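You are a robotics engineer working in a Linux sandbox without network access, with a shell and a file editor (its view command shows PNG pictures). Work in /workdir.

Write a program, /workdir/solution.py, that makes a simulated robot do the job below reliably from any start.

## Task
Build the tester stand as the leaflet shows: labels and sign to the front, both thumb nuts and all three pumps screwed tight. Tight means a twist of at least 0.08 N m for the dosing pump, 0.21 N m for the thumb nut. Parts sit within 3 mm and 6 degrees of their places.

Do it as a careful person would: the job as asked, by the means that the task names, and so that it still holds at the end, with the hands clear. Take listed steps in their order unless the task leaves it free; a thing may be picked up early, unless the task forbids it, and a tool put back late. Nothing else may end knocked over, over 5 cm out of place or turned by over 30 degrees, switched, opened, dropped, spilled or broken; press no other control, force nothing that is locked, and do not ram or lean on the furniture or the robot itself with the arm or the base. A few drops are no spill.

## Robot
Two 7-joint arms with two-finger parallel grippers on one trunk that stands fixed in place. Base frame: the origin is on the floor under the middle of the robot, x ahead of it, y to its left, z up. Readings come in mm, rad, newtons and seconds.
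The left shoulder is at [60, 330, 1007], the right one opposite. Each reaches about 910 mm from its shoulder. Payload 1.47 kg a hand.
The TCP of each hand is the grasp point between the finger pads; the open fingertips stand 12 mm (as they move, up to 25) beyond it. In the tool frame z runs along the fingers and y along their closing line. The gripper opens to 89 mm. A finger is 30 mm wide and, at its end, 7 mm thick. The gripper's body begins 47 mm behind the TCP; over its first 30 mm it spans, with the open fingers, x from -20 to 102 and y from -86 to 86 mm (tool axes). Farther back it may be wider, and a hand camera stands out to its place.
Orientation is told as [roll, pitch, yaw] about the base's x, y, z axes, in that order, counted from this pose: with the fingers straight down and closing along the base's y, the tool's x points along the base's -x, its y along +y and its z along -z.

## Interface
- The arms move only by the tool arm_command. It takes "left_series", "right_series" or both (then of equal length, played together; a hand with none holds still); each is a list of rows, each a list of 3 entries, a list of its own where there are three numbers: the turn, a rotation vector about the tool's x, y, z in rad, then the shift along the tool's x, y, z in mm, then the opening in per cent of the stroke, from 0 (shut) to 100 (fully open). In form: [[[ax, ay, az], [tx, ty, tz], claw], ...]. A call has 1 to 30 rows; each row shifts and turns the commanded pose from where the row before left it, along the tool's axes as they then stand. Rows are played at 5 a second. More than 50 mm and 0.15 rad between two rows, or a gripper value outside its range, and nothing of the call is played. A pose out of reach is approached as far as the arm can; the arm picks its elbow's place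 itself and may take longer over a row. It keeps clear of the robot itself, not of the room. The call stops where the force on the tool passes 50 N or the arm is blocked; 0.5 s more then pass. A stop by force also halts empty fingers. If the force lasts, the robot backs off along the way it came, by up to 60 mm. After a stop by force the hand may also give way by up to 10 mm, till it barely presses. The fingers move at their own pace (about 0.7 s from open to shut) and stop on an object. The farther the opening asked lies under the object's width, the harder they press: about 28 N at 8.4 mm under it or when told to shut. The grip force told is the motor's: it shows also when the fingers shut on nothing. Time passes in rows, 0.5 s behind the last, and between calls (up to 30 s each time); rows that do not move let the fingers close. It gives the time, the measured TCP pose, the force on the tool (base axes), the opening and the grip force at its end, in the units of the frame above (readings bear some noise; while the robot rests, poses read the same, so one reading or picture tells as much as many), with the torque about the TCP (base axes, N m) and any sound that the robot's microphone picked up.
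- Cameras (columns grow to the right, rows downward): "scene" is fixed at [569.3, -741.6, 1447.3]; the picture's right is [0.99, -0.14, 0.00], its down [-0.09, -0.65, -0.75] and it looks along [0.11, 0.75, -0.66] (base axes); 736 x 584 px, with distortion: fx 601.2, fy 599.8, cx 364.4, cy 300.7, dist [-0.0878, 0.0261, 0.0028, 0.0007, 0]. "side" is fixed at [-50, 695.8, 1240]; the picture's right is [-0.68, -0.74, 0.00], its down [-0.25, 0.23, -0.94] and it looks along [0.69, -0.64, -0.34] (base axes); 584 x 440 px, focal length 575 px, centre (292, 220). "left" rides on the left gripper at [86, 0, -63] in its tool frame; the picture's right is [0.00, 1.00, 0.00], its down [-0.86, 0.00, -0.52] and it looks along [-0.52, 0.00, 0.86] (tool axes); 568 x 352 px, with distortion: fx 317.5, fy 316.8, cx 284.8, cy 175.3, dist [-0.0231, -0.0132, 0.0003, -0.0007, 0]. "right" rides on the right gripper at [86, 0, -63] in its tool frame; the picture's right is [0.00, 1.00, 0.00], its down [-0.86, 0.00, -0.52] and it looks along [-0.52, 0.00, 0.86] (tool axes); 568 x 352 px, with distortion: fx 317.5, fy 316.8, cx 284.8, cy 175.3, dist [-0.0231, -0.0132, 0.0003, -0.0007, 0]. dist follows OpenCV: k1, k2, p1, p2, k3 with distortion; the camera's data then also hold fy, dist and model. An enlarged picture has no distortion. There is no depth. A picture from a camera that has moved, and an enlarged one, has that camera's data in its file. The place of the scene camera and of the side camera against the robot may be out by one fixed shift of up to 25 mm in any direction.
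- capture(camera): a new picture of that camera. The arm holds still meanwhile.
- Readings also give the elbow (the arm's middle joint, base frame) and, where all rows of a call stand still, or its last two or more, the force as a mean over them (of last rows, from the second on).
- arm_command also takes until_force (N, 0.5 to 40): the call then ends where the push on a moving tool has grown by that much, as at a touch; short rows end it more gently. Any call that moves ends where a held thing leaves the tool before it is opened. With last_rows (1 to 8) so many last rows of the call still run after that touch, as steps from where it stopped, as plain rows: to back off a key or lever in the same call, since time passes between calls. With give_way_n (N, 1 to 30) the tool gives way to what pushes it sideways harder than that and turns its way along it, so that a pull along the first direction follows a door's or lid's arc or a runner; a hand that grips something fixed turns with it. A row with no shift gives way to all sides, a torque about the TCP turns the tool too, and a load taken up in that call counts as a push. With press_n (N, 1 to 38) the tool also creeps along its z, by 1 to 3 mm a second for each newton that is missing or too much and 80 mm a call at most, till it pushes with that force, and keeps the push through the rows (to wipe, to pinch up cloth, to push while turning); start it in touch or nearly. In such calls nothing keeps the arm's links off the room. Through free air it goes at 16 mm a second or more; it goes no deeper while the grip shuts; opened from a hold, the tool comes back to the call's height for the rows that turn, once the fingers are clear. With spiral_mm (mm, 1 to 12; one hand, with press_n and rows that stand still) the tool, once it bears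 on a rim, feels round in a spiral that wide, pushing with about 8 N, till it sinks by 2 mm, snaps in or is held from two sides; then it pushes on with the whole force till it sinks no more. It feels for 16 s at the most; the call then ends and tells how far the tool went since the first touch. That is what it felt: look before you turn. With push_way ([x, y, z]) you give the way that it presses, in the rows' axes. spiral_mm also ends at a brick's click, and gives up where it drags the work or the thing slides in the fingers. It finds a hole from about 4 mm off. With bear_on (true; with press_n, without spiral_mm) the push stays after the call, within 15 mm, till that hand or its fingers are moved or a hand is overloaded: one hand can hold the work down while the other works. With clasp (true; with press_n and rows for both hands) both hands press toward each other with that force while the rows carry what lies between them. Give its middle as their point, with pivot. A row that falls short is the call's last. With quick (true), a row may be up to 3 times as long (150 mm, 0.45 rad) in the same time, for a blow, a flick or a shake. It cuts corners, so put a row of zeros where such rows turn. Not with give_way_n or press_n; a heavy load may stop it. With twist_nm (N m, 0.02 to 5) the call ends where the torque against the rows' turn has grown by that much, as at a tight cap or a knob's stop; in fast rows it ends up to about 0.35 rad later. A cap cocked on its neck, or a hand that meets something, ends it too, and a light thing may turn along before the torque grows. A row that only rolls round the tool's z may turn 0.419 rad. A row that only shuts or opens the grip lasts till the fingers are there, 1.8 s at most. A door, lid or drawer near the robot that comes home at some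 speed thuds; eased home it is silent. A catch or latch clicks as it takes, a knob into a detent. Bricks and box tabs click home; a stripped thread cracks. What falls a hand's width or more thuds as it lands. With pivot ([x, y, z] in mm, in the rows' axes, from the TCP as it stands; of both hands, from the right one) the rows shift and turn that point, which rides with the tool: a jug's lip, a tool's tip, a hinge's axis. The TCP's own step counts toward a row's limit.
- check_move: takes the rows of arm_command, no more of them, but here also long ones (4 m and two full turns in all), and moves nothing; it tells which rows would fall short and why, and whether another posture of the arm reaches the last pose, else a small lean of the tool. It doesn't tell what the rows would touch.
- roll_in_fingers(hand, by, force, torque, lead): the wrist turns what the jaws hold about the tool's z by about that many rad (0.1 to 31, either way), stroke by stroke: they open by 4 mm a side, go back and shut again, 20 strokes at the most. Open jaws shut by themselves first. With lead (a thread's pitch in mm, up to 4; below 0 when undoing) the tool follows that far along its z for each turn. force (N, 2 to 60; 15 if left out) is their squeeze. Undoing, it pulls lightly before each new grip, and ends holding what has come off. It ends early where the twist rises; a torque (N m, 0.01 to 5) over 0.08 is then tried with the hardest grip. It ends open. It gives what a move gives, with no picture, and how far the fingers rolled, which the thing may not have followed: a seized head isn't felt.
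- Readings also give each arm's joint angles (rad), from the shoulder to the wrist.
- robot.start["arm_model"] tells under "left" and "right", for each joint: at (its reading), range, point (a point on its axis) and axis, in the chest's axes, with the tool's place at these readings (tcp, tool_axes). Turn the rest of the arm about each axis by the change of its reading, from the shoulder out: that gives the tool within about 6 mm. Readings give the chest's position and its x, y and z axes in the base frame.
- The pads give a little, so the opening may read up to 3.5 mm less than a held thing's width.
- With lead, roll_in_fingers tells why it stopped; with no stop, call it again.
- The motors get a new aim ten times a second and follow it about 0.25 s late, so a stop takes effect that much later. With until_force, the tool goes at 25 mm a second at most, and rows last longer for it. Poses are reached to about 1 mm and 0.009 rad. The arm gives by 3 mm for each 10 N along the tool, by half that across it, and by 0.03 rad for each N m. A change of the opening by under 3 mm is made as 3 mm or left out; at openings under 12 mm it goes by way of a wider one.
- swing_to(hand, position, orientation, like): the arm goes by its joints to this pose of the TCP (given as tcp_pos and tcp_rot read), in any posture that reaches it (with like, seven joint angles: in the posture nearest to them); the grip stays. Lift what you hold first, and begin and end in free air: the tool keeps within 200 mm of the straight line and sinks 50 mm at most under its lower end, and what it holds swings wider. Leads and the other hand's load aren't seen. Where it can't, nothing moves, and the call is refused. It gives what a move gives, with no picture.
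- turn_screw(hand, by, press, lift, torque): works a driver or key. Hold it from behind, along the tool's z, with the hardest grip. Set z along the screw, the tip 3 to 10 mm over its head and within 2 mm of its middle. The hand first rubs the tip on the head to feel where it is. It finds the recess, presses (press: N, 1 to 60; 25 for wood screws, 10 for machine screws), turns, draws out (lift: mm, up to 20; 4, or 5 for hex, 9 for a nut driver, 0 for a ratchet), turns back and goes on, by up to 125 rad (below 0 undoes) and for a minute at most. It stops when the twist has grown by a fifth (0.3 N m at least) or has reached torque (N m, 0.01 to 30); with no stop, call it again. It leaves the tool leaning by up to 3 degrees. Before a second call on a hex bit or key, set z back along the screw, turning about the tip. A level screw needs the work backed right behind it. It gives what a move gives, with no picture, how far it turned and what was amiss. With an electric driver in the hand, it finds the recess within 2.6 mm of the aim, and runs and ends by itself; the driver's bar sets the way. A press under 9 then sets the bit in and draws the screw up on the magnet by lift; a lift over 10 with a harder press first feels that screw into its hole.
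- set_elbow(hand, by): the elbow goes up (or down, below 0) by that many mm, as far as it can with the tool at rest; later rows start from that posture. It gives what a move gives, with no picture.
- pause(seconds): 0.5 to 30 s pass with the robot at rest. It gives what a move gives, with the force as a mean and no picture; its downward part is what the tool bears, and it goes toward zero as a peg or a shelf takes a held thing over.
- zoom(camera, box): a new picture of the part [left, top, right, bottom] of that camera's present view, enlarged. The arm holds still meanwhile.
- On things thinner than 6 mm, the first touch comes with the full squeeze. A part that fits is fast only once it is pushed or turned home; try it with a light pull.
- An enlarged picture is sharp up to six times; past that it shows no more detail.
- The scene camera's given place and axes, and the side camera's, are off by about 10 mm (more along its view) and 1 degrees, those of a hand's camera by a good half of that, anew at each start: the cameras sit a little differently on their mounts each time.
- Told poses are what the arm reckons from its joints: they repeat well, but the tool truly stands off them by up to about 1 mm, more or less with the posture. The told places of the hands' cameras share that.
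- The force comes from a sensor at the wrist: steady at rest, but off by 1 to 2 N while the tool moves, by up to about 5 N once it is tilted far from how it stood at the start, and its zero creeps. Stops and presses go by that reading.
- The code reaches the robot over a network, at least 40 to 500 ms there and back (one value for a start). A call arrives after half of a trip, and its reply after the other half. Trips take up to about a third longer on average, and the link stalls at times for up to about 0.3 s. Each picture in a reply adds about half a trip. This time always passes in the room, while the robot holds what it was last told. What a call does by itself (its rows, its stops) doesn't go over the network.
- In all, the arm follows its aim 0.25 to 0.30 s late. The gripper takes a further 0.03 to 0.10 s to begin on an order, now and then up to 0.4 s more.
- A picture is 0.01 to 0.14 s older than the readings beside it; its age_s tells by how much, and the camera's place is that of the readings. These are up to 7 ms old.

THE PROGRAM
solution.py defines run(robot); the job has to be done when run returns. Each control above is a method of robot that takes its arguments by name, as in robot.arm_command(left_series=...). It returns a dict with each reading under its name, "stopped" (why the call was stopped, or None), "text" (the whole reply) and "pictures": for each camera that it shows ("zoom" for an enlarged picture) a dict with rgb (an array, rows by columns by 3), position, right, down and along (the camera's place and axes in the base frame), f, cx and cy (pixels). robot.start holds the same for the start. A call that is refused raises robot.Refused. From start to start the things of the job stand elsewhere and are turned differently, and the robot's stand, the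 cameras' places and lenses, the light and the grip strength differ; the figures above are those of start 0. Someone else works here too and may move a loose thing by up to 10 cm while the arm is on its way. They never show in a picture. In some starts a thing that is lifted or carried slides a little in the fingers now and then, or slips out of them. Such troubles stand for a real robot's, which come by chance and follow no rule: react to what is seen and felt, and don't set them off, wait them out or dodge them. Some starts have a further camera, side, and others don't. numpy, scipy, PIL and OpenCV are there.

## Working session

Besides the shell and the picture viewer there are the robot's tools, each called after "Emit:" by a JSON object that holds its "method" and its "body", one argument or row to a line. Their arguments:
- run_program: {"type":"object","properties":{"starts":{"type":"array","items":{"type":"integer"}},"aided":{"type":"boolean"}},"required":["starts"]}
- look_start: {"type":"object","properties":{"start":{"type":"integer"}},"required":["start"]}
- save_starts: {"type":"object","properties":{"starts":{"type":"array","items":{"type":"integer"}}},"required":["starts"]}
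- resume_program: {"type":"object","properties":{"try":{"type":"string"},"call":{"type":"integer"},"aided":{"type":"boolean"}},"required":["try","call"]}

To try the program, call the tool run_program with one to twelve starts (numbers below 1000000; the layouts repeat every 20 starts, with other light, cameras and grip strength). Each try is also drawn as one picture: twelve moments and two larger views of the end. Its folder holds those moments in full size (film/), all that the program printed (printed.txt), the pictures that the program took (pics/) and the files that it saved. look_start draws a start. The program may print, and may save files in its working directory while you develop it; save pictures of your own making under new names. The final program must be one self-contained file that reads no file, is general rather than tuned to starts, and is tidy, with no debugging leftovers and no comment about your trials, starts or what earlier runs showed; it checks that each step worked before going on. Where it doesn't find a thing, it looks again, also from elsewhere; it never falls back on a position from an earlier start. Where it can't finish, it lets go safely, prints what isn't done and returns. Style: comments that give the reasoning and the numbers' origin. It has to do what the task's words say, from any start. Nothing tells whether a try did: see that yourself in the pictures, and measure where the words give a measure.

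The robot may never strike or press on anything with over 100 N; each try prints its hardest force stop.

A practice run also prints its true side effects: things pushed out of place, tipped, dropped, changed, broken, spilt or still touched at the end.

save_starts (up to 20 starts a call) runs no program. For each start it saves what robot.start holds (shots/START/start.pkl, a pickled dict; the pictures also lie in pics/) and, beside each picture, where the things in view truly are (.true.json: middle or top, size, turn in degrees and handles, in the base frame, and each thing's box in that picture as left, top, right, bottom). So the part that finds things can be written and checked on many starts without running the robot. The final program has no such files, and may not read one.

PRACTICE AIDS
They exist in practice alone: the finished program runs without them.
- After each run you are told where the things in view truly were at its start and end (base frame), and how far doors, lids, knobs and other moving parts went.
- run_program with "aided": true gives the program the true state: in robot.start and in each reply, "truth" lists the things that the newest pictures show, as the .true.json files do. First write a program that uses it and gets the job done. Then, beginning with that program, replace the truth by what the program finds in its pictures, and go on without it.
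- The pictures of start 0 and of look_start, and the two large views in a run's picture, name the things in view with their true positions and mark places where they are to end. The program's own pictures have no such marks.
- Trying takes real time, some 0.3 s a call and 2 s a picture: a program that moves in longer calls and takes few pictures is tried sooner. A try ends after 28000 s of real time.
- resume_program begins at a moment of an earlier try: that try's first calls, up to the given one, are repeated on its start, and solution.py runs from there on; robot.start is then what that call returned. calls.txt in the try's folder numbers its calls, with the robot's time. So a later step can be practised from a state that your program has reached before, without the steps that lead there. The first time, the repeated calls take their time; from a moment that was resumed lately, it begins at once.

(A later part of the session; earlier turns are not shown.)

```bash
cd /workdir && cat src/c_parts.py src/d_arm.py
```

```text
# --------------------------------------------------------------------------------------------
# The parts. Sizes (mm) are measured on the kit. A model has its origin in the middle of the
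# face that it stands on; in the finished stand all models have x to the back and z up.
# --------------------------------------------------------------------------------------------

# Tones are logarithms, so that a change of light or a colour cast shifts the bench's tone and a
# part's by the same amount. The 10 grey levels that are added keep the grain of dark areas small.

def ratio(rgb, over, under):
    return np.log((rgb[..., over] + 10) / (rgb[..., under] + 10))


def dark(rgb):
    return -np.log(rgb.mean(-1) + 10)


def white(rgb):
    return np.log(rgb[..., 2] + 10)


def bluish(rgb):
    return ratio(rgb, 2, 1)


def green(rgb):
    return ratio(rgb, 1, 0)


def orange(rgb):
    return ratio(rgb, 0, 1)


def yellow(rgb):
    return ratio(rgb, 1, 2) - 2 * np.maximum(np.abs(ratio(rgb, 0, 1) - 0.2) - 0.25, 0)


def tip_reach(width):
    """How far the fingertips stand beyond the TCP. They swing on links of 55 mm: 12 open, 24 shut."""
    return 12 + math.sqrt(55 ** 2 - (35.5 - (88.8 - width) / 2) ** 2) - math.sqrt(55 ** 2 - 35.5 ** 2)


def finger_solids(width):
    """Pads, fingers, their backs and the knuckles, in the tool's frame."""
    tip, solids = tip_reach(width), []
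    for s in (1, -1):
        y = width / 2 + 0.17
        solids += [Box((-15.6, 13), (s * y, s * (y + 2)), (tip - 36, tip - 1.3)),
                   Box((-15, 15), (s * (y + 2), s * (y + 6.9)), (tip - 38, tip - 2.5)),
                   Box((-10, 10), (s * (y + 3), s * (y + 12)), (tip - 60, tip - 7), drawn=False),
                   Box((-17, 17), (s * (y + 2), s * (y + 20)), (tip - 75, tip - 36), drawn=False)]
    return solids


def walls(x, y, half_x, half_y, top, thickness=3.5):
    """The four walls round a pocket of the base."""
    xs, ys, zs = (x - half_x, x + half_x), (y - half_y, y + half_y), (12, top)
    long = (ys[0] - thickness, ys[1] + thickness)
    return [Box((xs[0] - thickness, xs[0]), long, zs, 0.6), Box((xs[1], xs[1] + thickness), long, zs, 0.6),
            Box(xs, (ys[0] - thickness, ys[0]), zs, 0.6), Box(xs, (ys[1], ys[1] + thickness), zs, 0.6)]


RECESS, ROW, SLOT = -41.2, 10.0, 57.1       # x of the base's recess, its row of pockets and posts, its slot
POCKETS = {"yellow": 72.0, "green": 0.0, "orange": -72.0}     # their y, in the leaflet's order of colours
STUDS = (-126.0, 126.0)
FLOOR, SHOULDER, STUD_TOP = 14.0, 96.0, 123.0       # heights of the pockets' floors, the plate's seat, the studs
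NECK_TOP = 104.0        # a bottle's height


class Part(Thing):
    """A part of the kit, with what it takes to find and to handle it."""

    contrast = (0.0, 9.0)   # how far (from, to) its colour lies above the bench's in its tone
    period = 360            # degrees after which its outline repeats
    fixture = 0.0           # height above the bench at which it is laid out
    width = 0.0             # what the opening reads while it is held
    depth = 0.0             # how far it sinks into its seat, or into the fixture that it comes in
    play = 0.5              # degrees that it may lean while it sits there
    foot = (0, 0, 0)        # the point that enters the seat first
    sway = 2.5              # degrees that it may turn in the fingers; one picture can't tell for a small round part
    misses = 0              # how often it has missed its seat
    lost = False            # it is not where its pose says

    @property
    def opening(self):
        """6 mm to either side: well over the cameras' error, and narrow enough between two bottles."""
        return self.width + 12

    def grip(self, tips, yaw, lean=0.0):
        """The tool's pose in the part's frame, from the point between the fingertips."""
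        return Pose(tips, hand_axes(yaw, lean)) @ Pose((0, 0, -tip_reach(self.width)))


class Thread(NamedTuple):
    """How a part is screwed on."""

    start: float        # mm above its seat at which the thread takes
    pitch: float
    tips: float         # mm above its seat at which the fingertips take it for each stroke
    symmetry: int       # degrees after which the fingers fit it again
    lift: float         # mm that the open hand has to rise to turn back
    pace: float         # degrees to a row
    snug: float         # N m that end a stroke: above the reading's wavering of 0.1
    tight: float        # N m that it has to hold: what the task asks, and the reading's error on top


class Base(Part):
    contrast, period = (0.3, 9.0), 180

    def __init__(self):
        solids = [Box((-68, 68), (-145, 145), (3.3, 13.4), 1.0)]
        solids += walls(RECESS, 0, 18.7, 95.6, 20) + walls(SLOT, 0, 2.33, 80.2, 29.8)
        for y in POCKETS.values():
            solids += walls(ROW, y, 22.46, 22.46, 36)
        for y in STUDS:
            solids += [Rod(ROW, y, 7.8, (12, SHOULDER), drawn=False), Rod(ROW, y, 4, (SHOULDER, STUD_TOP), drawn=False)]
        super().__init__("base", solids, white, creases=True)


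class Tray(Part):
    contrast, period, width, depth = (0.5, 9.0), 180, 2.7, 6.0

    def __init__(self):
        super().__init__("drip tray", [Box((-18, 18), (-95, 95), (0, 18), 2.0)], dark)

    def shade(self, rgb):
        """Its own shadow is darker than its rim (about 65 grey levels), but keeps the bench's warm hue."""
        return dark(np.maximum(rgb, 75)) + 4 * ratio(rgb, 2, 0)

    def grips(self):
        """By a long wall, with the tips just above the recess's rim: there is no room beside the tray.

        The grip is off the middle toward the camera, which then sees the tray's near end.
        """
        return [self.grip((x, y * side, 8 + 15 * math.sin(math.radians(-lean))), -90 * side, lean)
                for lean in (0, -15) for y in (32, 65) for x in (-17, 17) for side in (1, -1)]


class Bottle(Part):
    contrast, period, width, depth = (0.55, 9.0), 90, 42.4, 22.0

    def __init__(self, colour, tone):
        self.label = Box((-21.45, -21.4), (-16.9, 16.9), (25.6, 70.9), own=0, drawn=False)
        solids = [Box((-21.4, 21.4), (-21.4, 21.4), (0, 81.3), 2.8), Rod(0, 0, 10.45, (80, NECK_TOP)),
                  Rod(0, 0, 7.5, (NECK_TOP, NECK_TOP + 0.05), own=0, drawn=False), self.label]
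        super().__init__(colour + " bottle", solids, tone)

    def grips(self):
        return [self.grip((0, 0, 58), yaw, lean) for lean in (-16, -28, 0) for yaw in (180, 90, 270, 0)]


class Plate(Part):
    contrast, period, fixture, width, depth, shiny = (0.13, 0.65), 180, 16.0, 48.1, STUD_TOP - SHOULDER, True

    def __init__(self):
        holes = [Rod(0, y, 12.7, (5, 5.05), own=0) for y in POCKETS.values()]
        holes += [Rod(0, y, 4.8, (5, 5.05), own=0) for y in STUDS]
        super().__init__("locking plate", [Box((-23.8, 23.8), (-139.9, 139.9), (0, 5), 0.3)] + holes, bluish)

    def grips(self):
        """With the tips below the plate where it lies on its rest, else level with its lower face."""
        return [self.grip((0, 0, -2), yaw, -20) for yaw in (90, -90)] + \
            [self.grip((0, y, 1.2), yaw) for y in (50, -50) for yaw in (90, -90)]


class Nut(Part):
    contrast, period, width, depth, sway, shiny = (0.45, 9.0), 0, 26.5, STUD_TOP - SHOULDER - 5, 0.0, True
    thread = Thread(start=7.5, pitch=1.25, tips=6.5, symmetry=45, lift=0.0, pace=20.0, snug=0.2, tight=0.3)

    def __init__(self, name):
        solids = [Rod(0, 0, 13.76, (5.2, 17)), Rod(0, 0, 9, (0, 5.2)), Rod(0, 0, 3.75, (17, 17.05), own=0)]
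        super().__init__(name, solids, yellow, step=2.0)

    def grips(self):
        return [self.grip((0, 0, 4.6), yaw) for yaw in (180, 150, 210, 120, 240, 90, 270, 60, 300, 30, 330)]


class Pump(Part):
    """Its origin is under the collar; the nozzle points along -x."""

    contrast, fixture, width, depth, sway, foot = (0.5, 9.0), 92.0, 31.0, 83.0, 0.0, (0, 0, -78)
    thread = Thread(start=6.0, pitch=3.0, tips=5.0, symmetry=180, lift=50.0, pace=11.0, snug=0.11, tight=0.15)

    def __init__(self, name):
        solids = [Rod(0, 0, 15.5, (0, 16), 1.0), Rod(0, 0, 4.8, (15, 27.7)), Rod(0, 0, 11.7, (26.7, 38), 1.5),
                  Box((-28.4, 0), (-3.8, 3.8), (31, 37), 1.0),
                  Rod(0, 0, 5.5, (-18, 0), own=0, drawn=False), Rod(0, 0, 2, (-78, 0), own=0, drawn=False)]
        super().__init__(name, solids, dark, step=2.0)

    def grips(self):
        """By the collar, the nozzle between the fingers, the tips' lower corner 2.5 mm above the rack."""
        return [self.grip((0, 0, 2.5 + 15 * math.sin(math.radians(-lean))), yaw, lean)
                for lean in (-6, -12, -18, -24) for yaw in (180, 0)]


class Sign(Part):
    contrast, period, fixture, width, depth, play = (0.5, 9.0), 180, 6.0, 4.2, 22.0, 1.4
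    foot = (0, -80, 0)      # the corner under the grip

    def __init__(self):
        super().__init__("sign", [Box((-2, 2), (-80, 80), (0, 190), 0.5)], bluish)

    def grips(self):
        """By the top edge. The hand leans along the edge, or the slot would be out of the arm's reach."""
        return [self.grip((0, -63, 166), 90, -50)]


# --------------------------------------------------------------------------------------------
# One arm
# --------------------------------------------------------------------------------------------

STROKE = 88.8           # full opening, as it reads
WRIST = 247.0           # from the TCP back to the sixth joint's axis (arm model)
WRIST_OFFSET = 76.0     # from that axis sideways to the seventh joint's (arm model)
REACH = 646.0           # upper arm plus forearm are 648.7 in the arm model; the elbow must not go straight
NEAREST = 180.0         # nor may it fold up fully
ROLL_LIMIT = 168.0      # the last joint ends at 175 degrees


class Trouble(Exception):
    """A step did not go as it should. The message says what was seen or felt."""


class Hand:
    """An arm with its gripper and camera. Moves are given as poses and sent as rows from the measured pose."""

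    def __init__(self, robot, name):
        self.robot, self.name, self.side = robot, name, 1 if name == "left" else -1
        self.shoulder = vec(*robot.start["chest position"]) + vec(60, 330 * self.side, 0)
        self.offset = np.zeros(3)       # added to the told place, so that both arms agree on where things are
        self.read(robot.start)
        self.opening, self.load = STROKE, None
        picture = robot.start["pictures"][name]
        axes = np.array([picture["right"], picture["down"], picture["along"]], float).T
        self.mount = self.pose.inv @ Pose(picture["position"], Rotation.from_matrix(axes).as_matrix())

    def read(self, reply):
        angles = Rotation.from_euler("xyz", reply[self.name + "_tcp_rot"])
        self.pose = Pose(self.offset + reply[self.name + "_tcp_pos"], angles.as_matrix() @ DOWN)
        self.force, self.moment = vec(*reply[self.name + "_wrist_force"]), vec(*reply[self.name + "_moment"])
        self.width, self.joints = reply[self.name + "_width"], reply[self.name + "_joint angles"]
        self.elbow = self.offset + reply[self.name + "_elbow"]

    def rebase(self, shift, shots):
        """Shift all that this arm has told and will tell about its place."""
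        self.offset, self.shoulder, self.pose = self.offset + shift, self.shoulder + shift, self.pose.shifted(shift)
        for shot in shots:
            shot.tool = shot.tool.shifted(shift * (shot.hand is self))

    def look(self):
        return Shot(self.robot.capture(camera=self.name)["pictures"][self.name], self)

    # Reach. The shoulder's three joints meet in a point, so all depends on the way from there to the wrist.

    def to_wrist(self, pose):
        """That way, in the tool's axes."""
        return pose.R.T @ (pose.p - self.shoulder) - WRIST * EZ

    def stretch(self, pose):
        """How far apart the shoulder and the forearm's end have to be."""
        x, y, z = self.to_wrist(pose)
        return math.hypot(z, math.hypot(x, y) - WRIST_OFFSET)

    def roll(self, pose):
        """The last joint's angle in degrees: 0 with the camera on the side away from the shoulder."""
        x, y, _ = self.to_wrist(pose)
        return math.degrees(math.atan2(y, x))

    def reaches(self, pose):
        return NEAREST <= self.stretch(pose) <= REACH + 0.5 and abs(self.roll(pose)) <= ROLL_LIMIT

    def foot(self):
        """The point that has to keep to its path, in the tool's frame: the load's foot, or the fingertips."""
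        return self.load.pose(self.load.foot) if self.load else EZ * tip_reach(self.width)

    def eased(self, pose, about=None):
        """The pose, tipped toward the shoulder by as little as it takes to come within reach (30 degrees at most).

        It tips about a point in the tool's frame, the foot if none is given.
        """
        if self.stretch(pose) <= REACH:
            return pose
        about, axis = pose(self.foot() if about is None else about), unit(np.cross(pose(-WRIST * EZ) - self.shoulder, EZ))
        low, high, best = 0.0, math.radians(30), pose
        for _ in range(9):
            tip = turn(axis * (low + high) / 2)
            tipped = Pose(about + tip @ (pose.p - about), tip @ pose.R)
            if self.stretch(tipped) <= REACH:
                high, best = (low + high) / 2, tipped
            else:
                low = (low + high) / 2
        return best

    def manages(self, pose, play, about):
        """Whether the arm comes to a pose with the tool tipped by no more than `play` degrees."""
        eased = self.eased(pose, about)
        return self.reaches(eased) and angle_between(pose, eased) <= play

    # Moves

    def line(self, start, goal, step, angle):
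        """Eased poses along a straight line. They turn about the vertical the way that the last joint allows."""
        _, _, qz, qw = Rotation.from_matrix(goal.R @ start.R.T).as_quat()
        twist = 2 * math.degrees(math.atan2(qz, qw))
        twist += 360 * round((self.roll(goal) - self.roll(start) - twist) / 360)
        rest = turn_of(start.R.T @ rz(-twist) @ goal.R)
        n = max(np.linalg.norm(goal.p - start.p) / step, math.hypot(twist, math.degrees(np.linalg.norm(rest))) / angle)
        shares = np.linspace(0, 1, max(1, math.ceil(n)) + 1)[1:]
        return [self.eased(Pose(start.p + (goal.p - start.p) * t, rz(twist * t) @ start.R @ turn(rest * t)))
                for t in shares]

    def play(self, poses, **options):
        """Send poses as rows, 30 to a call. Gives the reason if the arm stopped."""
        claw, rows = 100 * min(max(self.opening / STROKE, 0), 1), []
        for a, b in zip([self.pose] + poses, poses):
            spin, shift = turn_of(a.R.T @ b.R), a.R.T @ (b.p - a.p)
            limit = 0.41 if np.abs(spin[:2]).max() < 1e-6 else 0.148        # of a row, as is the 50 mm
            n = max(1, math.ceil(max(np.linalg.norm(spin) / limit, np.linalg.norm(shift) / 49)))
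            rows += [[(spin / n).tolist(), (turn(-spin * k / n) @ shift / n).tolist(), claw] for k in range(n)]
        for first in range(0, len(rows), 30):
            reply = self.robot.arm_command(**{self.name + "_series": rows[first:first + 30]}, **options)
            self.read(reply)
            if reply["stopped"] or "out of reach" in reply["text"]:
                return reply["stopped"] or "fell short of its pose"
        return None

    def go(self, *goals, step=40.0, angle=7.5, **options):
        """Go through poses. A row that stands still at each lets the arm, which lags by 0.3 s, get there."""
        poses = []
        for a, b in zip((self.pose,) + goals, goals):
            poses += self.line(a, b, step, angle)
            poses += poses[-1:]
        return self.play(poses, **options)

    def move(self, *goals, **pace):
        """Go where nothing should be in the way."""
        stopped = self.go(*goals, **pace)
        if stopped:
            raise Trouble("the %s hand stopped: %s" % (self.name, stopped))

    def settle(self, goal, tolerance=0.6):
        """Go to a pose. Friction in the joints leaves about 0.5 mm by chance, so a miss is tried again.

        A miss of over 2.5 mm means that something is in the way, and trying again would press on it.
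        """
        goal, point = self.eased(goal), self.foot()
        self.move(goal, step=15.0)
        for _ in range(3):
            if not tolerance < np.linalg.norm(goal(point) - self.pose(point)) < 2.5:
                break
            self.move(goal)

    def feel(self, goal, force=4.0):
        """Go to a pose gently; True if something is in the way.

        The force reading wavers in motion and ends some moves in free air, so a touch counts only if a
        second, slower try from 2 mm back ends at the same place.
        """
        way, last, step = unit(goal.p - self.pose.p), None, 4.0
        for _ in range(8):
            stopped = self.go(goal, step=step, until_force=force)
            if not stopped:
                return False
            if "as was asked" not in stopped:
                raise Trouble("the %s hand stopped: %s" % (self.name, stopped))
            if last is not None and (self.pose.p - last) @ way < 1.0:
                break
            last, step = self.pose.p, 2.0
            self.move(self.pose.shifted(-2 * way))
        return True

    def twist(self, degrees, pace, **options):
        """Turn the tool clockwise about its own axis, `pace` degrees to a row."""
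        n = max(1, math.ceil(abs(degrees) / pace))
        return self.play([self.pose @ Pose(R=rz(degrees * k / n)) for k in list(range(1, n + 1)) + [n]], **options)

    def set_opening(self, opening):
        self.opening = opening
        self.play([self.pose])

    def swing(self, goal):
        """Go to a pose by the joints, into the posture with the elbow up in which `roll` and `stretch` hold."""
        x, y, _ = goal.p - self.shoulder
        like = [-self.side * math.atan2(y, x), 0.2, 0.0, 1.6, 0.0, 1.3, self.side * math.radians(self.roll(goal))]
        angles = Rotation.from_matrix(goal.R @ DOWN).as_euler("xyz")
        try:
            self.read(self.robot.swing_to(hand=self.name, position=(goal.p - self.offset).tolist(),
                                          orientation=angles.tolist(), like=like))
        except self.robot.Refused as refusal:
            raise Trouble("the %s arm can't swing there: %s" % (self.name, refusal))

    def viewpoint(self, target, yaw, slope, distance):
        """The tool pose from which the camera looks at a point, `slope` degrees off straight down."""
        axes = hand_axes(yaw, slope - 31)       # the camera is tipped 31 degrees toward the fingers
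        return Pose(target - axes @ (self.mount.p + distance * self.mount.R[:, 2]), axes)
```

```bash
cd /workdir && cat src/e_find.py src/f_scene.py
```

```text
# --------------------------------------------------------------------------------------------
# Finding parts in pictures
# --------------------------------------------------------------------------------------------

CELL = 3.0                                                  # mm to a cell of the top view
TOP_VIEW = np.stack(np.meshgrid(np.arange(497, 870, CELL), np.arange(-630, 631, CELL), indexing="ij"), -1)
SURE = 0.5              # share of a part's expected edges that must be found for it to count as seen


def at_height(xy, z):
    return np.concatenate([xy, np.full(xy.shape[:-1] + (1,), float(z))], -1)


def covered(shot, things):
    """Mask of the pixels that these things take up in a shot."""
    mask = np.zeros(shot.rgb.shape[:2], np.uint8)
    for thing in things:
        for solid in thing.solids:
            corners = (solid.lo + solid.hi) / 2 + (solid.hi - solid.lo + 2) / 2 * grid(*[(1, 1)] * 3)
            seen = shot.camera.inv(thing.place(shot)(corners))
            if seen[:, 2].min() > 5:
                cv2.fillConvexPoly(mask, cv2.convexHull(np.clip(shot.pixels(seen), -5e3, 5e3).astype(np.int32)), 1)
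    return mask > 0


def above_bench(shot, part, bench):
    """For each pixel, how far it lies above the bench in the part's tone. Most of the bench in view is bare."""
    tone = part.tone(cv2.GaussianBlur(shot.rgb, (0, 0), 1.0)).astype(np.float32)
    uv = shot.project(at_height(TOP_VIEW[4::4, ::4], bench))
    return tone - np.median(sample(tone, uv[shot.within(uv)]))


def likeness(shot, part, bench):
    """For each pixel, from 0 to 1, how much it has the part's colour."""
    above = above_bench(shot, part, bench)
    return np.clip(np.minimum(above - part.contrast[0], part.contrast[1] - above) / 0.15 + 0.5, 0, 1)


def slide(view, mask):
    return cv2.filter2D(view, -1, mask, borderType=cv2.BORDER_CONSTANT)


def candidates(shots, part, stances, others, bench):
    """Poses at which the part's colour fills its cross-sections and ends round them, the best first.

    A stance is a pose that gives the height and the axes. The pictures are laid out as top views at
    three heights within the part, and its cross-sections at these heights are slid over them.
    """
    layers = []
    for shot in shots:
        free = ~covered(shot, [fingers(shot)] + [o for o in others if o.tone is part.tone])
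        layers.append(np.dstack([likeness(shot, part, bench) * free, free]).astype(np.float32))
    own = Thing(part.name, [s for s in part.solids if s.own])
    body, found = surface(own.solids, 6.0), []
    for stance in stances:
        radius = np.linalg.norm((body @ stance.R.T)[:, :2], axis=1).max()
        heights = np.quantile((body @ stance.R.T)[:, 2], [0.2, 0.5, 0.8])
        views = np.zeros((3,) + TOP_VIEW.shape, np.float32)
        for view, height in zip(views, heights):
            for shot, layer in zip(shots, layers):
                uv = shot.project(at_height(TOP_VIEW, stance.p[2] + height))
                view += sample(layer, uv) * shot.within(uv)[..., None]
        cells = grid((radius + 10, CELL), (radius + 10, CELL))
        side = math.isqrt(len(cells))
        own.pose = Pose(R=stance.R)
        gaps = np.array([own.distance(at_height(cells, height)).reshape(side, side) for height in heights])
        masks = np.dstack(list(gaps < 1) + [np.abs(gaps.min(0) - 7) < 3]).astype(np.float32)
        best, best_yaw = np.zeros(TOP_VIEW.shape[:2]), np.zeros(TOP_VIEW.shape[:2])
        for yaw in yaws_to_try(part, stance)[0]:
            turned = cv2.warpAffine(masks, cv2.getRotationMatrix2D((side // 2, side // 2), yaw, 1), (side, side))
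            *cores, halo = cv2.split(turned)
            inside = sum(slide(view, core) for view, core in zip(views, cores))
            around = slide(views.mean(0), halo)
            score = inside[..., 0] / np.maximum(inside[..., 1], 0.7 * np.sum(cores))
            score -= 0.6 * around[..., 0] / np.maximum(around[..., 1], 0.3 * halo.sum())
            best_yaw[score > best], best = yaw, np.maximum(best, score)
        for _ in range(4):
            cell = np.unravel_index(best.argmax(), best.shape)
            if best[cell] > 0.2:
                found.append((best[cell], Pose(vec(*TOP_VIEW[cell], stance.p[2]), rz(best_yaw[cell]) @ stance.R)))
            best[np.linalg.norm(TOP_VIEW - TOP_VIEW[cell], axis=-1) < 25] = 0
    return sorted(found, key=lambda f: -f[0])


def yaws_to_try(part, stance):
    """Yaws for the search by colour, and further turns from the best of those for the search by edges."""
    period = part.period if stance.tilt < 45 else 360
    length = np.abs(stance.R @ (part.hi - part.lo))[:2].max()
    if length > 80:
        return np.arange(-period / 2, period / 2, 5.0), np.linspace(-5, 5, 7)
    return [0.0], np.arange(-period / 2, period / 2, period / 20) if period else [0.0]


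def surface(solids, spacing):
    """Points all over the faces of solids, about `spacing` apart."""
    out = []
    for solid in solids:
        axes = [np.linspace(a, b, math.ceil((b - a) / spacing) + 1) for a, b in zip(solid.lo, solid.hi)]
        points = np.stack(np.meshgrid(*axes), -1).reshape(-1, 3)
        points = points[Box(*zip(solid.lo, solid.hi)).distance(points) > -1e-6]
        if isinstance(solid, Rod):
            way = (points - solid.mid)[:, :2]
            points[:, :2] = solid.mid[:2] + unit(way) * np.abs(way).max(1, keepdims=True)
        out.append(points)
    return np.concatenate(out)


def refine(shots, part, others, spread=(3, 3, 0, 0, 0, 4), reaches=(3, 2, 2)):
    """Fit the part's pose to its edges, from where it is thought to be. Gives the share of edges found."""
    return agreement(fit([(s, part) for s in shots], [Free(part, "pose", spread)], others, reaches))


def home_in(shots, part, pose, turns, others, span=7.5):
    """Search the edges within `span` mm of a pose and at these turns from it, then fit."""
    poses = [Pose(pose.p, rz(yaw) @ pose.R) for yaw in turns]
    search(shots, part, poses, grid((span, 1.5), (span, 1.5), (0, 1)), others)
    return refine(shots, part, others)


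def find(shots, part, stances, others, bench):
    """Look for a part all over the bench. Sets its pose, or leaves it as it was if the part isn't seen."""
    best, best_pose = 0.0, part.pose
    for fill, pose in candidates(shots, part, stances, others, bench)[:4]:
        if fill + 1 > best:
            share = home_in(shots, part, pose, yaws_to_try(part, pose)[1], others)
            if share > SURE and fill + share > best:
                best, best_pose = fill + share, part.pose
    part.pose = best_pose
    return best > 0


def find_fingers(hand, shots):
    """Shift the camera's mount, which may be 15 mm off its told place, till the fingers fit the pictures."""
    seen = fingers(shots[0])
    search(shots, seen, [Pose()], grid((15, 1.5), (12, 1.5), (20, 2)), [])
    hand.mount = hand.mount.shifted(-seen.pose.p)
    fit([(s, fingers(s)) for s in shots], [Free(hand, "mount", (9, 9, 9, 0, 0, 0))], [], (3, 2, 2))


def calibrate(hand, shots, base, others):
    """Fit the camera's mount and the base's pose to views of the base from several sides, and to the fingers."""
    rough, outlines = base.pose, []
    for shot in shots:
        # Each view is matched on its own first: a mount that is off by a degree moves the base by 5 mm,
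        # which is more than the distance between its many parallel edges.
        home_in([shot], base, rough, np.linspace(-3, 3, 7), others, span=12)
        free = Free(base, "pose", (4, 4, 6, 1, 1, 2))
        views = fit([(shot, base), (shot, fingers(shot))], [free], others, (3, 2, 2))
        outlines += views if agreement(views) > SURE else []
    base.pose = rough
    frees = [Free(hand, "mount", (5, 5, 5, 1, 1, 1)), Free(base, "pose", (9, 9, 9, 0, 0, 3))]
    if outlines:
        solve(outlines, frees, (30, 15, 8, 4, 2))
    pairs = [(shot, thing) for shot in shots for thing in (base, fingers(shot))]
    frees += [Free(shot, "tool", (0.5, 0.5, 0.5, 0.1, 0.1, 0.1)) for shot in shots]     # the arm's error in each posture
    return agreement([o for o in fit(pairs, frees, others, (2, 1.5, 1.5)) if o.thing is base])


def face_label(shots, bottle, others, bench):
    """Turn a bottle's model by quarter turns till its label is on the side that lacks the bottle's colour.

    In the bottle's tone a label lies below the bench and a bare side 0.3 or more above it, but both
    grow pale when seen at a slant. Gives False if the pictures show neither the label nor three bare sides.
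    """
    mid, half = (bottle.label.lo + bottle.label.hi) / 2, (bottle.label.hi - bottle.label.lo) / 2
    patch, sides = mid + 0.7 * half * grid((0, 1), (1, 0.25), (1, 0.25)), [bottle.pose @ Pose(R=rz(90 * k)) for k in range(4)]
    tones, squarest = np.full(4, np.nan), np.full(4, 0.25)
    for shot in shots:
        above, around = above_bench(shot, bottle, bench), [o for o in others if o is not bottle] + [fingers(shot)]
        for k, side in enumerate(sides):
            facing, uv = unit(shot.camera.p - side(mid)) @ -side.R[:, 0], shot.project(side(patch))
            seen = shot.within(uv) & ~hidden(shot, side(patch), around)
            if facing > squarest[k] and seen.mean() > 0.4:
                tones[k], squarest[k] = np.median(sample(above, uv[seen])), facing
    choices = np.flatnonzero(tones < 0.05 if (tones < 0.05).any() else ~(tones > 0.25))
    if len(choices) == 1:
        bottle.pose = sides[choices[0]]
    return len(choices) == 1


# --------------------------------------------------------------------------------------------
# The bench: what stands where, how the hands get about, and where they look
# --------------------------------------------------------------------------------------------

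MARGIN = 15.0           # kept from everything on free paths; the arm strays by a few mm at speed
BENCH = 740.0           # the bench's height as a first guess; the survey measures it under the base


def hand_solids(width):
    """The gripper with its camera and wrist, in the tool's frame, measured on pictures of it."""
    half, tip = width / 2, tip_reach(width)
    span = max(60, half + 42)
    solids = [Box((-20, 20), (-span, span), (-78, -40)), Box((20, 102), (-25, 25), (-100, -47)),
              Box((-53, 53), (-60, 60), (-150, -78)), Rod(0, 0, 55, (-250, -150))]
    for s in (1, -1):
        for low, high, thickness in ((0, 6, 9), (6, 40, 16), (40, 50, 27), (50, 64, 40)):
            solids.append(Box((-15, 15), (s * half, s * (half + thickness)), (tip - high, tip - low)))
    return solids


@functools.lru_cache(maxsize=None)
def hand_points(width):
    """Points on the hand: close on the fingers' ends, which pass walls of 3.5 mm, wider apart elsewhere."""
    return np.concatenate([surface([s], 3.2 if s.hi[2] > 0 else 9.0) for s in hand_solids(width)])


class Scene:
    def __init__(self, robot):
        self.hands = [Hand(robot, "left"), Hand(robot, "right")]
        self.bench = BENCH
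        self.base, self.tray, self.plate, self.sign = Base(), Tray(), Plate(), Sign()
        self.bottles = {"yellow": Bottle("yellow", yellow), "green": Bottle("green", green),
                        "orange": Bottle("orange", orange)}
        self.nuts = [Nut("thumb nut") for _ in STUDS]
        self.pumps = [Pump("dosing pump") for _ in POCKETS]
        # In the order in which they are looked for: a large part hides a small one of its colour.
        self.parts = [self.sign, *self.bottles.values(), self.plate, self.tray, *self.pumps, *self.nuts]
        self.fixtures, self.parked = [], set()

    def things(self):
        return [p for p in [self.base] + self.parts if p.pose is not None and not p.lost] + self.fixtures

    def stand(self):
        return [self.base] + [p for p in self.parts if p.holder is self.base and not p.lost]

    def other(self, hand):
        return self.hands[hand is self.hands[0]]

    # Keeping clear

    def obstacles(self, hand, but=None):
        """What a hand may run into. The far end of the bench isn't surveyed, so it counts as taken."""
        room = [Box((480, 1500), (-1000, 1000), (self.bench - 40, self.bench)), Box((890, 1500), (-1000, 1000), (0, 1500))]
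        things = [t for t in self.things() if t.holder is not hand and t is not but] + [Thing("room", room, pose=Pose())]
        other = self.other(hand)
        if other in self.parked or other.load not in (None, but):       # else it will go aside first
            forearm = other.pose(-WRIST * EZ) - other.elbow
            axes = turn(unit(np.cross(EZ, forearm)) * math.acos(unit(forearm)[2]))
            things += [Thing("other hand", hand_solids(other.width), pose=other.pose),
                       Thing("other arm", [Rod(0, 0, 75, (0, np.linalg.norm(forearm) + 50))], pose=Pose(other.elbow, axes))]
        return things

    def clearances(self, hand, poses, opening, but=None, loaded=True):
        """For each pose, the gap between the hand with its load and all else, up to a little over the margin."""
        cloud = hand_points(round(opening))
        if hand.load and loaded:
            cloud = np.concatenate([cloud, hand.load.pose(surface(hand.load.solids, 6.0))])
        points = np.array([pose(cloud) for pose in poses])
        gaps = np.full(len(poses), MARGIN + 5)
        lows, highs = points.min(1), points.max(1)
        for thing in self.obstacles(hand, but):
            corners = thing.place()(thing.corners)
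            low, high = corners.min(0) - MARGIN - 5, corners.max(0) + MARGIN + 5
            for i in np.flatnonzero(((highs > low) & (lows < high)).all(1)):
                near = points[i][((points[i] > low) & (points[i] < high)).all(1)]
                if len(near):
                    gaps[i] = min(gaps[i], thing.distance(near).min())
        return gaps

    def route(self, hand, goal):
        """Poses to go through to a goal: the shortest way that keeps the margin, over things or before them."""
        start, opening = hand.pose, hand.width if hand.load else max(hand.width, hand.opening)
        ways = [(goal,)]
        for rise in (0, 25, 55, 100, 160):
            for lane in (900, 650, 570, 480):
                top = max(start.p[2], goal.p[2]) + rise
                ways.append(tuple(Pose((min(p.p[0], lane), p.p[1], top), p.R) for p in (start, goal)) + (goal,))
        ends = self.clearances(hand, [start, hand.eased(goal)], opening)
        best, best_way = -MARGIN / 2, None
        for way in sorted(ways, key=lambda w: sum(np.linalg.norm(b.p - a.p) for a, b in zip((start,) + w, w))):
            poses = [p for a, b in zip((start,) + way, way) for p in hand.line(a, b, 18.0, 9.0)]
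            if not all(hand.reaches(p) for p in poses[1:]):
                continue
            # The ends may lie closer to things than the margin; it is asked for by degrees from there.
            needed = np.full(len(poses), MARGIN)
            for end, gap in zip((start, goal), ends):
                away = np.array([np.linalg.norm(p.p - end.p) + angle_between(p, end) for p in poses])
                needed = np.minimum(needed, gap - 1 + 0.2 * away)
            spare = (self.clearances(hand, poses, opening) - needed).min()
            if spare > best:
                best, best_way = spare, way
            if spare >= 0:
                break
        if best_way is None:
            raise Trouble("the %s hand has no clear way" % hand.name)
        return best_way

    def travel(self, hand, goal):
        """Bring a hand to a pose on a clear way. The other one, if it is empty, goes aside first."""
        if not self.other(hand).load:
            self.park(self.other(hand))
        if not hand.load and max(abs(hand.joints[0]), abs(hand.joints[2])) > 1.9:
            self.park(hand)
        self.parked.discard(hand)
        hand.move(*self.route(hand, goal), step=30.0 if hand.load else 45.0)

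    def park(self, hand):
        """To the hand's own side, before the bench and above the tallest part.

        The first and third joint wind up against each other when the upper arm passes the vertical,
        till one is at its end. Here there is room to unwind them.
        """
        if hand not in self.parked:
            rest = Pose(hand.shoulder + vec(420, 70 * hand.side, 15), hand_axes(180))
            hand.move(*self.route(hand, rest), step=45.0)
            if abs(hand.joints[2]) > 1.0:
                hand.swing(rest)
            self.parked.add(hand)

    # Looking

    def view(self, target, yaw, slope, distance):
        """A list of one shot of a point from about this direction; empty if no free hand gets there."""
        hands = sorted((h for h in self.hands if not h.load), key=lambda h: np.linalg.norm(h.shoulder - target) + 150 * (h in self.parked))
        for off in (0, 15, -15, 30, -30):
            for hand in hands:
                pose = hand.viewpoint(target, yaw + off, slope, distance)
                if hand.manages(pose, 0.0, EZ) and self.clearances(hand, [pose], STROKE)[0] > MARGIN:
                    hand.opening = STROKE
                    try:
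                        self.travel(hand, pose)
                    except Trouble:
                        continue
                    return [hand.look()]
        return []

    def survey(self):
        """Find the base, calibrate both hand cameras on it, and find the parts.

        Nothing is known yet, so these views are all from above the height of the tallest part.
        """
        shots = []
        for hand in self.hands:
            pose = hand.viewpoint(vec(630, 290 * hand.side, BENCH + 50), 12 * hand.side, 44, 380)
            hand.swing(pose)
            hand.move(pose)
            shots.append(hand.look())
        for hand in self.hands:
            side = hand.side
            hand.move(hand.viewpoint(vec(690, 0, BENCH + 30), 0, 33, 300))
            views = [hand.look()]
            find_fingers(hand, [s for s in shots + views if s.hand is hand])
            if self.base.pose is None:
                found = candidates(views, self.base, [Pose((0, 0, BENCH))], [], BENCH)
                if not found:
                    raise Trouble("the base is not in the middle of the bench")
                self.base.pose = found[0][1]
            for point, yaw, slope in (((-15, 0, 30), 150, 14), ((-10, 20 * side, 30), -100, 33)):
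                hand.move(hand.viewpoint(self.base.pose(point), yaw * side, slope, 260))
                views.append(hand.look())
            first = self.base.pose
            if calibrate(hand, views, self.base, []) < SURE:
                raise Trouble("the base does not look as it should")
            if hand is self.hands[1]:
                # The arms may differ by 4 mm on where the base is. All places are kept as the first one has them.
                hand.rebase(first.p - self.base.pose.p, shots + views)
                self.base.pose = first
            hand.move(hand.pose.shifted(vec(-60, 0, 60)), hand.viewpoint(vec(640, 290 * side, BENCH + 50), 100 * side, 25, 330))
            shots += [views[1], hand.look()]
            self.park(hand)
        self.bench = self.base.pose.p[2]
        for part in self.parts:
            part.lost = not find(shots, part, [Pose((0, 0, self.bench + part.fixture))], self.things(), self.bench)
        for part in self.parts:
            if part.lost:
                self.locate(part)
        self.set_fixtures()
        for bottle in self.bottles.values():
            self.read_label(bottle, shots)

    def set_fixtures(self):
        """The plate's rest, the sign's holder and the pumps' rack lie under the parts that come in them."""
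        row = sorted((pump.pose.p for pump in self.pumps), key=lambda p: p[1])
        along = row[-1] - row[0]
        rack = Pose(np.mean(row, 0), rz(math.degrees(math.atan2(-along[0], along[1]))))
        self.fixtures = [
            Thing("rest", [Box((-24, 24), (-122, 122), (-16, -12)), Box((-24, 24), (100, 108), (-12, 0)),
                           Box((-24, 24), (-108, -100), (-12, 0))], pose=self.plate.pose),
            Thing("holder", [Box((-12, 12), (-90, 90), (-6, 22)), Box((-12, 12), (-100, 100), (-6, 0))], pose=self.sign.pose),
            Thing("rack", [Box((-20, 20), (-100, 100), (-92, 0)), Box((-20, 20), (-116, 116), (-92, -86))], pose=rack)]

    def locate(self, part):
        """Find a part anew: round the place where it was last, then along the whole bench."""
        spots = [vec(640, y, self.bench) for y in (-400, -200, 0, 200, 400)]
        if part.pose is not None:
            last = vec(*part.place().p[:2], self.bench)
            spots = [last] + sorted(spots, key=lambda p: np.linalg.norm(p - last))
        part.holder, part.pose, part.lost = None, None, True
        stances = [Pose((0, 0, self.bench + height)) for height in {0.0, part.fixture}]
        for spot in spots:
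            side = 1 if spot[1] > 0 else -1
            shots = self.view(spot, 0, 35, 380) + self.view(spot, 100 * side, 25, 350)
            if shots and find(shots, part, stances, self.things(), self.bench):
                part.lost = False
                if isinstance(part, Bottle):
                    self.read_label(part, shots)
                return
        raise Trouble("the %s is nowhere to be seen" % part.name)

    def read_label(self, bottle, shots):
        """Turn a bottle's model to its label, looking at one side after another till that is seen."""
        bottle.label.drawn = False
        for yaw in sorted((wrap(bottle.pose.yaw + 90 * k) for k in range(4)), key=abs) + [None]:
            if face_label(shots, bottle, self.things(), self.bench):
                bottle.label.drawn = True
                return
            if yaw is not None:
                closer = self.view(bottle.pose((0, 0, 50)), yaw, 45, 240)
                if closer:
                    home_in(closer, bottle, bottle.pose, np.linspace(-12, 12, 7), self.things())
                shots = shots + closer
        raise Trouble("the label of the %s can't be seen" % bottle.name)
```

```bash
cd /workdir && cat src/g_job.py
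```

```text
# --------------------------------------------------------------------------------------------
# The job
# --------------------------------------------------------------------------------------------

TRIES = 10
# After a miss the part is measured more closely. If that misses too, the aim is varied by the cameras' error.
AIMS = ((0, 0), (0, 0), (1.2, 0), (-1.2, 0), (0, 1.2), (0, -1.2))
FIT = 2.2               # mm by which the opening may miss a held part's width; a nut's corners make 1.6
SHORT = 3.0             # mm by which a part may miss its seat: the task's limit
APPROACH = 70.0         # height above a grip at which the tips clear the part and the camera has it in the middle


class Job(Scene):

    # Choosing hand and grip

    def suits(self, hand, part, grip, place, gap):
        """Whether a hand can come down to this grip with the part at `place`, and lift it out of its seat."""
        tool, foot = place @ grip, grip.inv(part.foot)
        return hand.manages(tool, part.play, foot) and hand.manages(tool.up(part.depth + 5), 3.5, foot) and \
            self.clearances(hand, [tool, tool.up(25), tool.up(50)], part.opening, part, loaded=False).min() > gap

    def plan(self, part, start, goals):
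        """A hand and a grip that serve both where the part is and at one of the goals; None if there are none."""
        hands = sorted(self.hands, key=lambda h: np.linalg.norm(h.shoulder - start.p))
        for gap in (5.0, 1.5):
            for grip in part.grips():
                for hand in hands:
                    if self.suits(hand, part, grip, start, gap) and any(self.suits(hand, part, grip, g, 1.0) for g in goals):
                        return hand, grip
        return None

    def free_spots(self, part):
        """Places on the bench to set a part down, the nearest to the middle first."""
        body = surface(part.solids, 8.0)
        others = [t for t in self.things() if t is not part]
        for x, y in sorted(grid((60, 30), (450, 30)) + vec(575, 0), key=lambda p: np.hypot(p[0] - 560, p[1] / 3)):
            spot = Pose((x, y, self.bench))
            if min(t.distance(spot(body)).min() for t in others) > 25:
                yield spot

    def fetch(self, part, goals):
        """Get the part into a hand that can take it to a goal, by way of a free spot if none can at once."""
        for _ in range(3):
            if part.holder in self.hands:
                if any(self.suits(part.holder, part, part.pose.inv, goal, 0.0) for goal in goals):
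                    return
                self.set_down(part, goals)
            if part.lost:
                self.locate(part)
            relays = (self.plan(part, part.place(), [s]) for s in self.free_spots(part) if self.plan(part, s, goals))
            plan = self.plan(part, part.place(), goals) or next(filter(None, islice(relays, 8)), None)
            if plan is None:
                part.lost = True
                raise Trouble("no hand can take the %s where it is" % part.name)
            self.pick(part, *plan)
        raise Trouble("no hand can bring the %s to its place" % part.name)

    # Taking up and setting down

    def pick(self, part, hand, grip):
        part.holder, part.pose = None, part.place()
        hand.opening = STROKE       # out of the camera's way
        self.travel(hand, (part.pose @ grip).up(APPROACH))
        # It may have been moved since it was last seen.
        if home_in([hand.look()], part, part.pose, (-3, 0, 3) if part.period else (0,), self.things(), span=4.5) < SURE:
            part.lost = True
            raise Trouble("the %s is not where it was" % part.name)
        tool = part.pose @ grip
        hand.set_opening(part.opening)
        hand.move(tool.up(APPROACH - 15))
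        if hand.feel(tool):
            part.lost = True
            raise Trouble("the fingers met something above the %s" % part.name)
        self.take_hold(hand, part, grip)
        if hand.feel(tool.up(part.depth + 8), 12.0):        # the stand would move at 15 N
            self.let_go(part, None, part.place())
            raise Trouble("the %s does not come free" % part.name)

    def take_hold(self, hand, part, grip):
        hand.set_opening(part.width - 12)       # 8.4 mm under the width gives the full squeeze
        if abs(hand.width - part.width) > FIT:
            part.lost = True
            raise Trouble("the fingers shut to %.1f mm on the %s" % (hand.width, part.name))
        hand.load, part.holder, part.pose = part, hand, grip.inv

    def align(self, shots):
        """Fit the stand to the first shot and the others to the stand: each arm errs by up to 1 mm with its posture."""
        def fitted():
            frees = [Free(self.base, "pose", (1.5, 1.5, 0.5, 0, 0, 0.4))]
            frees += [Free(shot, "tool", (1.5, 1.5, 1.5, 0.2, 0.2, 0.2)) for shot in shots[1:]]
            return agreement(fit([(shot, thing) for shot in shots for thing in self.stand()], frees, self.things(), (4, 2, 2)))

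        if fitted() > SURE:
            return
        # It is loose on the bench and may have been pushed, by up to 10 cm.
        near, kept = fitted(), self.base.pose
        turned = [Pose(kept.p, rz(yaw) @ kept.R) for yaw in np.linspace(-30, 30, 21)]
        search(shots, self.base, turned, grid((105, 3), (105, 3), (0, 1)), self.things(), blur=2.5)
        home_in(shots, self.base, self.base.pose, np.linspace(-2, 2, 5), self.things(), span=4.5)
        if fitted() < max(near + 0.1, SURE):
            self.base.pose = kept
            if near < 0.8 * SURE:
                raise Trouble("the stand can't be made out")

    def sight(self, part, closely):
        """Measure how a held part sits in the fingers, against the stand.

        The pads fix all but its slide and its turn between them. Its own hand's picture tells little of
        depth, so in doubt the other hand looks too, and the part is searched for in case it has slid far.
        """
        hand, held, others = part.holder, part.pose, self.things()
        shots, spread = [hand.look()], (2, 0.2, 1.5, 0, part.sway, 0)
        self.align(shots)
        if not closely and refine(shots, part, others, spread, (8, 4, 2, 2)) > 0.75:
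            return
        part.pose = held
        shots += self.view(part.place()(part.middle) - EZ * part.depth / 2, 20 * hand.side, 60, 290)
        self.park(self.other(hand))
        self.align(shots)
        spread = (2, 0.3, 2, 0.2, max(part.sway, 1.0), 0.2)
        near, kept = refine(shots, part, others, spread, (5, 3, 2, 2)), part.pose
        leans = [Pose(R=ry(lean)) @ held for lean in np.linspace(-14, 14, 15)]
        search(shots, part, leans, grid((12, 1.5), (0, 1), (12, 1.5)), others)
        far = refine(shots, part, others, spread)
        if far < near + 0.08:
            part.pose = kept
        if max(near, far) < SURE:
            raise Trouble("the %s does not look as it should in the fingers" % part.name)

    def let_go(self, part, holder, pose, rise=APPROACH):
        hand = part.holder
        hand.set_opening(part.opening)
        hand.load, part.holder, part.pose = None, holder, pose
        if rise:
            hand.move(hand.pose.up(rise), step=20.0)

    def set_down(self, part, goals):
        """Put a held part on a free spot from which it can be taken to a goal."""
        hand, grip = part.holder, part.pose.inv
        spot = next((s for s in self.free_spots(part) if self.suits(hand, part, grip, s, 0.5) and self.plan(part, s, goals)), None)
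        if spot is None:
            raise Trouble("there is no free spot for the %s" % part.name)
        self.travel(hand, (spot @ grip).up(25))
        hand.feel((spot @ grip).up(-5))
        self.let_go(part, None, spot)

    def height(self, part, seat):
        """How far a held part's foot is above where it is when the part sits in a seat."""
        return (part.place()(part.foot) - (self.base.pose @ seat)(part.foot))[2]

    def insert(self, part, seats, above=0.0):
        """Fetch a part and lower it into one of the seats, or onto a thread that takes `above` it. Gives the seat."""
        self.fetch(part, [self.base.pose @ seat.up(above) for seat in seats])
        hand = part.holder
        seat = next(s for gap in (5.0, 0.0) for s in seats
                    if self.suits(hand, part, part.pose.inv, self.base.pose @ s.up(above), gap))

        def tool(height):
            return (self.base.pose @ seat @ part.pose.inv).shifted(vec(*AIMS[part.misses % len(AIMS)], above + height))

        self.travel(hand, tool(part.depth + 20))
        self.sight(part, closely=part.misses > 0)
        hand.settle(tool(part.depth + 3))
        hand.feel(tool(-3))
        if isinstance(part, Bottle) and self.height(part, seat) > SHORT:
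            hand.go(tool(-3), step=3.0, until_force=9, give_way_n=2)        # slides it down the pocket's chamfer
        short = self.height(part, seat) - above
        note("short", part.name, round(short, 1))
        if short > SHORT:
            part.misses += 1
            raise Trouble("the %s stopped %.1f mm above its seat" % (part.name, short))
        return seat

    def recover(self, part):
        """After trouble: bring the hands up into free air, and note whether the part is still held."""
        for hand in self.hands:
            if hand.load and abs(hand.width - hand.load.width) > FIT:
                hand.load.pose, hand.load.holder, hand.load.lost, hand.load = hand.load.place(), None, True, None
            if hand not in self.parked:
                if not hand.load and hand.opening < part.opening:
                    hand.set_opening(part.opening)
                if hand.pose(hand.foot())[2] < self.bench + 170:
                    hand.go(hand.pose.up(part.depth + 10 if hand.load else APPROACH), step=15.0)

    def persist(self, part, step, *arguments):
        """Do a step of the leaflet, looking afresh and trying again when something goes wrong."""
        for _ in range(TRIES):
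            try:
                return step(part, *arguments)
            except Trouble as trouble:
                print("trouble:", trouble)
                self.recover(part)
        raise Trouble("the %s could not be fitted" % part.name)

    def put_in(self, part, seats):
        seat = self.insert(part, seats)
        self.let_go(part, self.base, seat)
        self.check(part)

    def check(self, part):
        """Look at a part that has been let go, in doubt from more sides. It has to be where it was put."""
        seat, shots = part.pose, []
        for yaw in (0, 40, -40):
            shots += self.view(part.place()(part.middle), yaw, 55, 260)
            self.align(shots)
            part.lost = refine(shots, part, self.things(), (1.5, 1.5, 3, 2, part.play, 4 * (part.period > 0)), (5, 3, 2)) < SURE
            seen, part.pose = part.place(), seat
            off = np.linalg.norm((seen(part.middle) - part.place()(part.middle))[:2])
            rise = (seen(part.corners) - part.place()(part.corners))[:, 2].max()
            note("check", part.name, part.lost, round(off, 1), round(rise, 1), part.place().inv @ seen)
            if not part.lost and max(off, rise) < SHORT:
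                break
        else:
            part.holder, part.pose = None, seen
            raise Trouble("the %s is not in its seat" % part.name)
        if isinstance(part, Bottle):
            part.holder, part.pose = None, part.place()
            self.read_label(part, shots)
            if abs(wrap(part.pose.yaw - self.base.pose.yaw)) > 45:
                raise Trouble("the label of the %s is not to the front" % part.name)
            part.holder, part.pose = self.base, seat

    # Screwing

    def arc(self, hand, part, tool):
        """The widest span of the last joint (from, to) over which the open hand can turn round a part."""
        rolls = np.linspace(-ROLL_LIMIT + 3, ROLL_LIMIT - 3, 34)
        poses = [hand.eased(Pose(tool.p, rz(roll - hand.roll(tool)) @ tool.R)) for roll in rolls]
        free = np.r_[False, self.clearances(hand, poses, part.opening, part, loaded=False) > 1.0, False]
        changes = np.flatnonzero(np.diff(free)).reshape(-1, 2)
        if not len(changes):
            raise Trouble("there is no room to turn the %s" % part.name)
        first, end = max(changes, key=lambda c: c[1] - c[0])
        return rolls[first + (first > 0)], rolls[end - 1 - (end < len(rolls))]

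    def stroke(self, hand, thread, end):
        """Turn a held part till the last joint is at `end`, pressing lightly. True once it is tight."""
        while hand.roll(hand.pose) > end + 5:
            stopped = hand.twist(hand.roll(hand.pose) - end, thread.pace, press_n=3.5, twist_nm=thread.snug)
            if stopped and "torque grew" not in stopped:
                raise Trouble("the %s hand stopped: %s" % (hand.name, stopped))
            if stopped:
                # The stop may be a jolt. A tight thread keeps up its torque through further small steps.
                held = 0
                for _ in range(8):
                    hand.twist(2.3, 2.3)
                    held += hand.moment[2] > thread.tight
                    if held == 2:
                        return True
        return False

    def screw(self, part, seat):
        """Screw a part tight that sits on its thread, held or not, and let go of it."""
        thread, middle = part.thread, Pose((self.base.pose @ seat).p)
        hand = min(self.hands, key=lambda h: (h.load is not part, h.stretch(middle @ part.grips()[0]) + 3 * (h in self.parked)))
        low, high = self.arc(hand, part, middle @ part.grip((0, 0, thread.tips), 180))
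        needed, turned = 360 * thread.start / thread.pitch, 0.0
        while turned < 2 * needed:
            if not hand.load:
                tool = middle @ part.grip((0, 0, thread.tips), part.place().yaw)
                back = thread.symmetry * math.floor((high + 2 - hand.roll(tool)) / thread.symmetry)
                tool = Pose(tool.p, rz(back) @ tool.R)
                hand.opening = part.opening
                if np.linalg.norm((hand.pose(hand.foot()) - middle.p)[:2]) < 5:
                    hand.twist(hand.roll(hand.pose) - hand.roll(tool), 23.0)
                else:
                    self.travel(hand, tool.up(APPROACH))
                    self.align([hand.look()])
                    tool = tool.shifted((self.base.pose @ seat).p - middle.p)
                    middle = Pose((self.base.pose @ seat).p)
                if thread.lift:
                    hand.move(tool.up(thread.lift - 5))
                    if hand.feel(tool):
                        raise Trouble("the fingers met something above the %s" % part.name)
                else:
                    hand.move(tool)
                self.take_hold(hand, part, part.place().inv @ hand.pose)
            before, tight = hand.roll(hand.pose), False
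            try:
                tight = self.stroke(hand, thread, low)
            finally:        # whatever happens, the hand must not rise with it: it would lift the stand
                turned += before - hand.roll(hand.pose)
                rest = 0.0 if tight else thread.start * max(1 - turned / needed, 0)
                pose = Pose(seat.up(rest).p, rz(part.place().yaw - self.base.pose.yaw))
                note("stroke", part.name, self.base.pose.inv @ part.place(), round(turned), tight)
                self.let_go(part, self.base, pose, APPROACH if tight else thread.lift)
            if tight:
                note("TIGHT", part.name, "turned", round(turned), "yaw", round(pose.yaw))
                return self.check(part)
        raise Trouble("the %s does not come tight" % part.name)

    def screw_on(self, part, seats):
        start = part.thread.start
        if part.holder is self.base:        # an earlier try got it onto its thread
            self.check(part)
        else:
            seat, hand = self.insert(part, seats, start), part.holder
            if part.pose.tilt > 1.5:        # it has to be taken straight to be turned
                hand.play([hand.pose] * 3, press_n=4, push_way=(hand.pose.R.T @ -EZ).tolist())
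                self.let_go(part, self.base, seat.up(start))
                self.check(part)
        self.screw(part, seats[0])

    # The sign

    def fit_sign(self, sign, seat):
        """The slot is only 0.6 mm wider and longer than the sign, so a corner goes in first and finds the end."""
        self.fetch(sign, [self.base.pose @ seat])
        hand = sign.holder

        def tool(x, y, height, lean):
            """With the corner this far from its place, and the bottom edge rising from it by `lean` degrees."""
            corner = Pose(sign.foot)
            return self.base.pose @ seat @ corner @ Pose((x, y, height), rx(lean)) @ corner.inv @ sign.pose.inv

        self.travel(hand, tool(0, 4, 32, 3))
        self.sight(sign, closely=True)
        for x in (0, 1.5, -1.5, 3, -3):
            hand.move(tool(x, 4, 20, 3), step=10.0)
            if not hand.feel(tool(x, 4, 11, 3), 3.0):
                break
        else:
            raise Trouble("the corner of the sign does not find the slot")
        hand.move(tool(x, -1, 11, 3), step=2.0)
        hand.feel(tool(0, -1, -3, 1), 3.0)
        short = self.height(sign, seat)
        note("short", sign.name, x, round(short, 1))
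        if short > SHORT:
            raise Trouble("the sign stopped %.1f mm above its seat" % short)
        # At the end of its reach the hand tips by 1.5 degrees, and from there the sign would sag to the front
        # in the slot's play. So it is pinched upright nearer to the shoulder.
        upright = (self.base.pose @ seat @ sign.pose.inv).shifted(vec(0, 100 * hand.side, 5))
        self.let_go(sign, self.base, seat, rise=0)
        hand.set_opening(30)
        hand.settle(upright)
        hand.set_opening(sign.width - 12)
        hand.set_opening(30)
        hand.move(upright.up(APPROACH), step=20.0)
        self.check(sign)

    def steps(self):
        """The leaflet's steps in their order: the part, what is done with it, and where."""
        yield self.tray, self.put_in, [Pose((RECESS, 0, FLOOR), rz(yaw)) for yaw in (0, 180)]
        for colour, y in sorted(POCKETS.items(), key=lambda item: item[1]):
            yield self.bottles[colour], self.put_in, [Pose((ROW, y, FLOOR))]
        yield self.plate, self.put_in, [Pose((ROW, 0, SHOULDER), rz(yaw)) for yaw in (0, 180)]
        for nut, y in zip(sorted(self.nuts, key=lambda n: n.place().p[1]), STUDS):
            yield nut, self.screw_on, [Pose((ROW, y, SHOULDER + 5), rz(yaw)) for yaw in range(0, 360, 30)]
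        for pump, y in zip(sorted(self.pumps, key=lambda p: p.place().p[1]), sorted(POCKETS.values())):
            yield pump, self.screw_on, [Pose((ROW, y, FLOOR + NECK_TOP - 11))]
        yield self.sign, self.fit_sign, Pose((SLOT, 0, FLOOR))


def run(robot):
    job = Job(robot)
    job.survey()
    for part, step, where in list(job.steps()):
        job.persist(part, step, where)
    for hand in job.hands:
        if not hand.load:
            job.park(hand)
```

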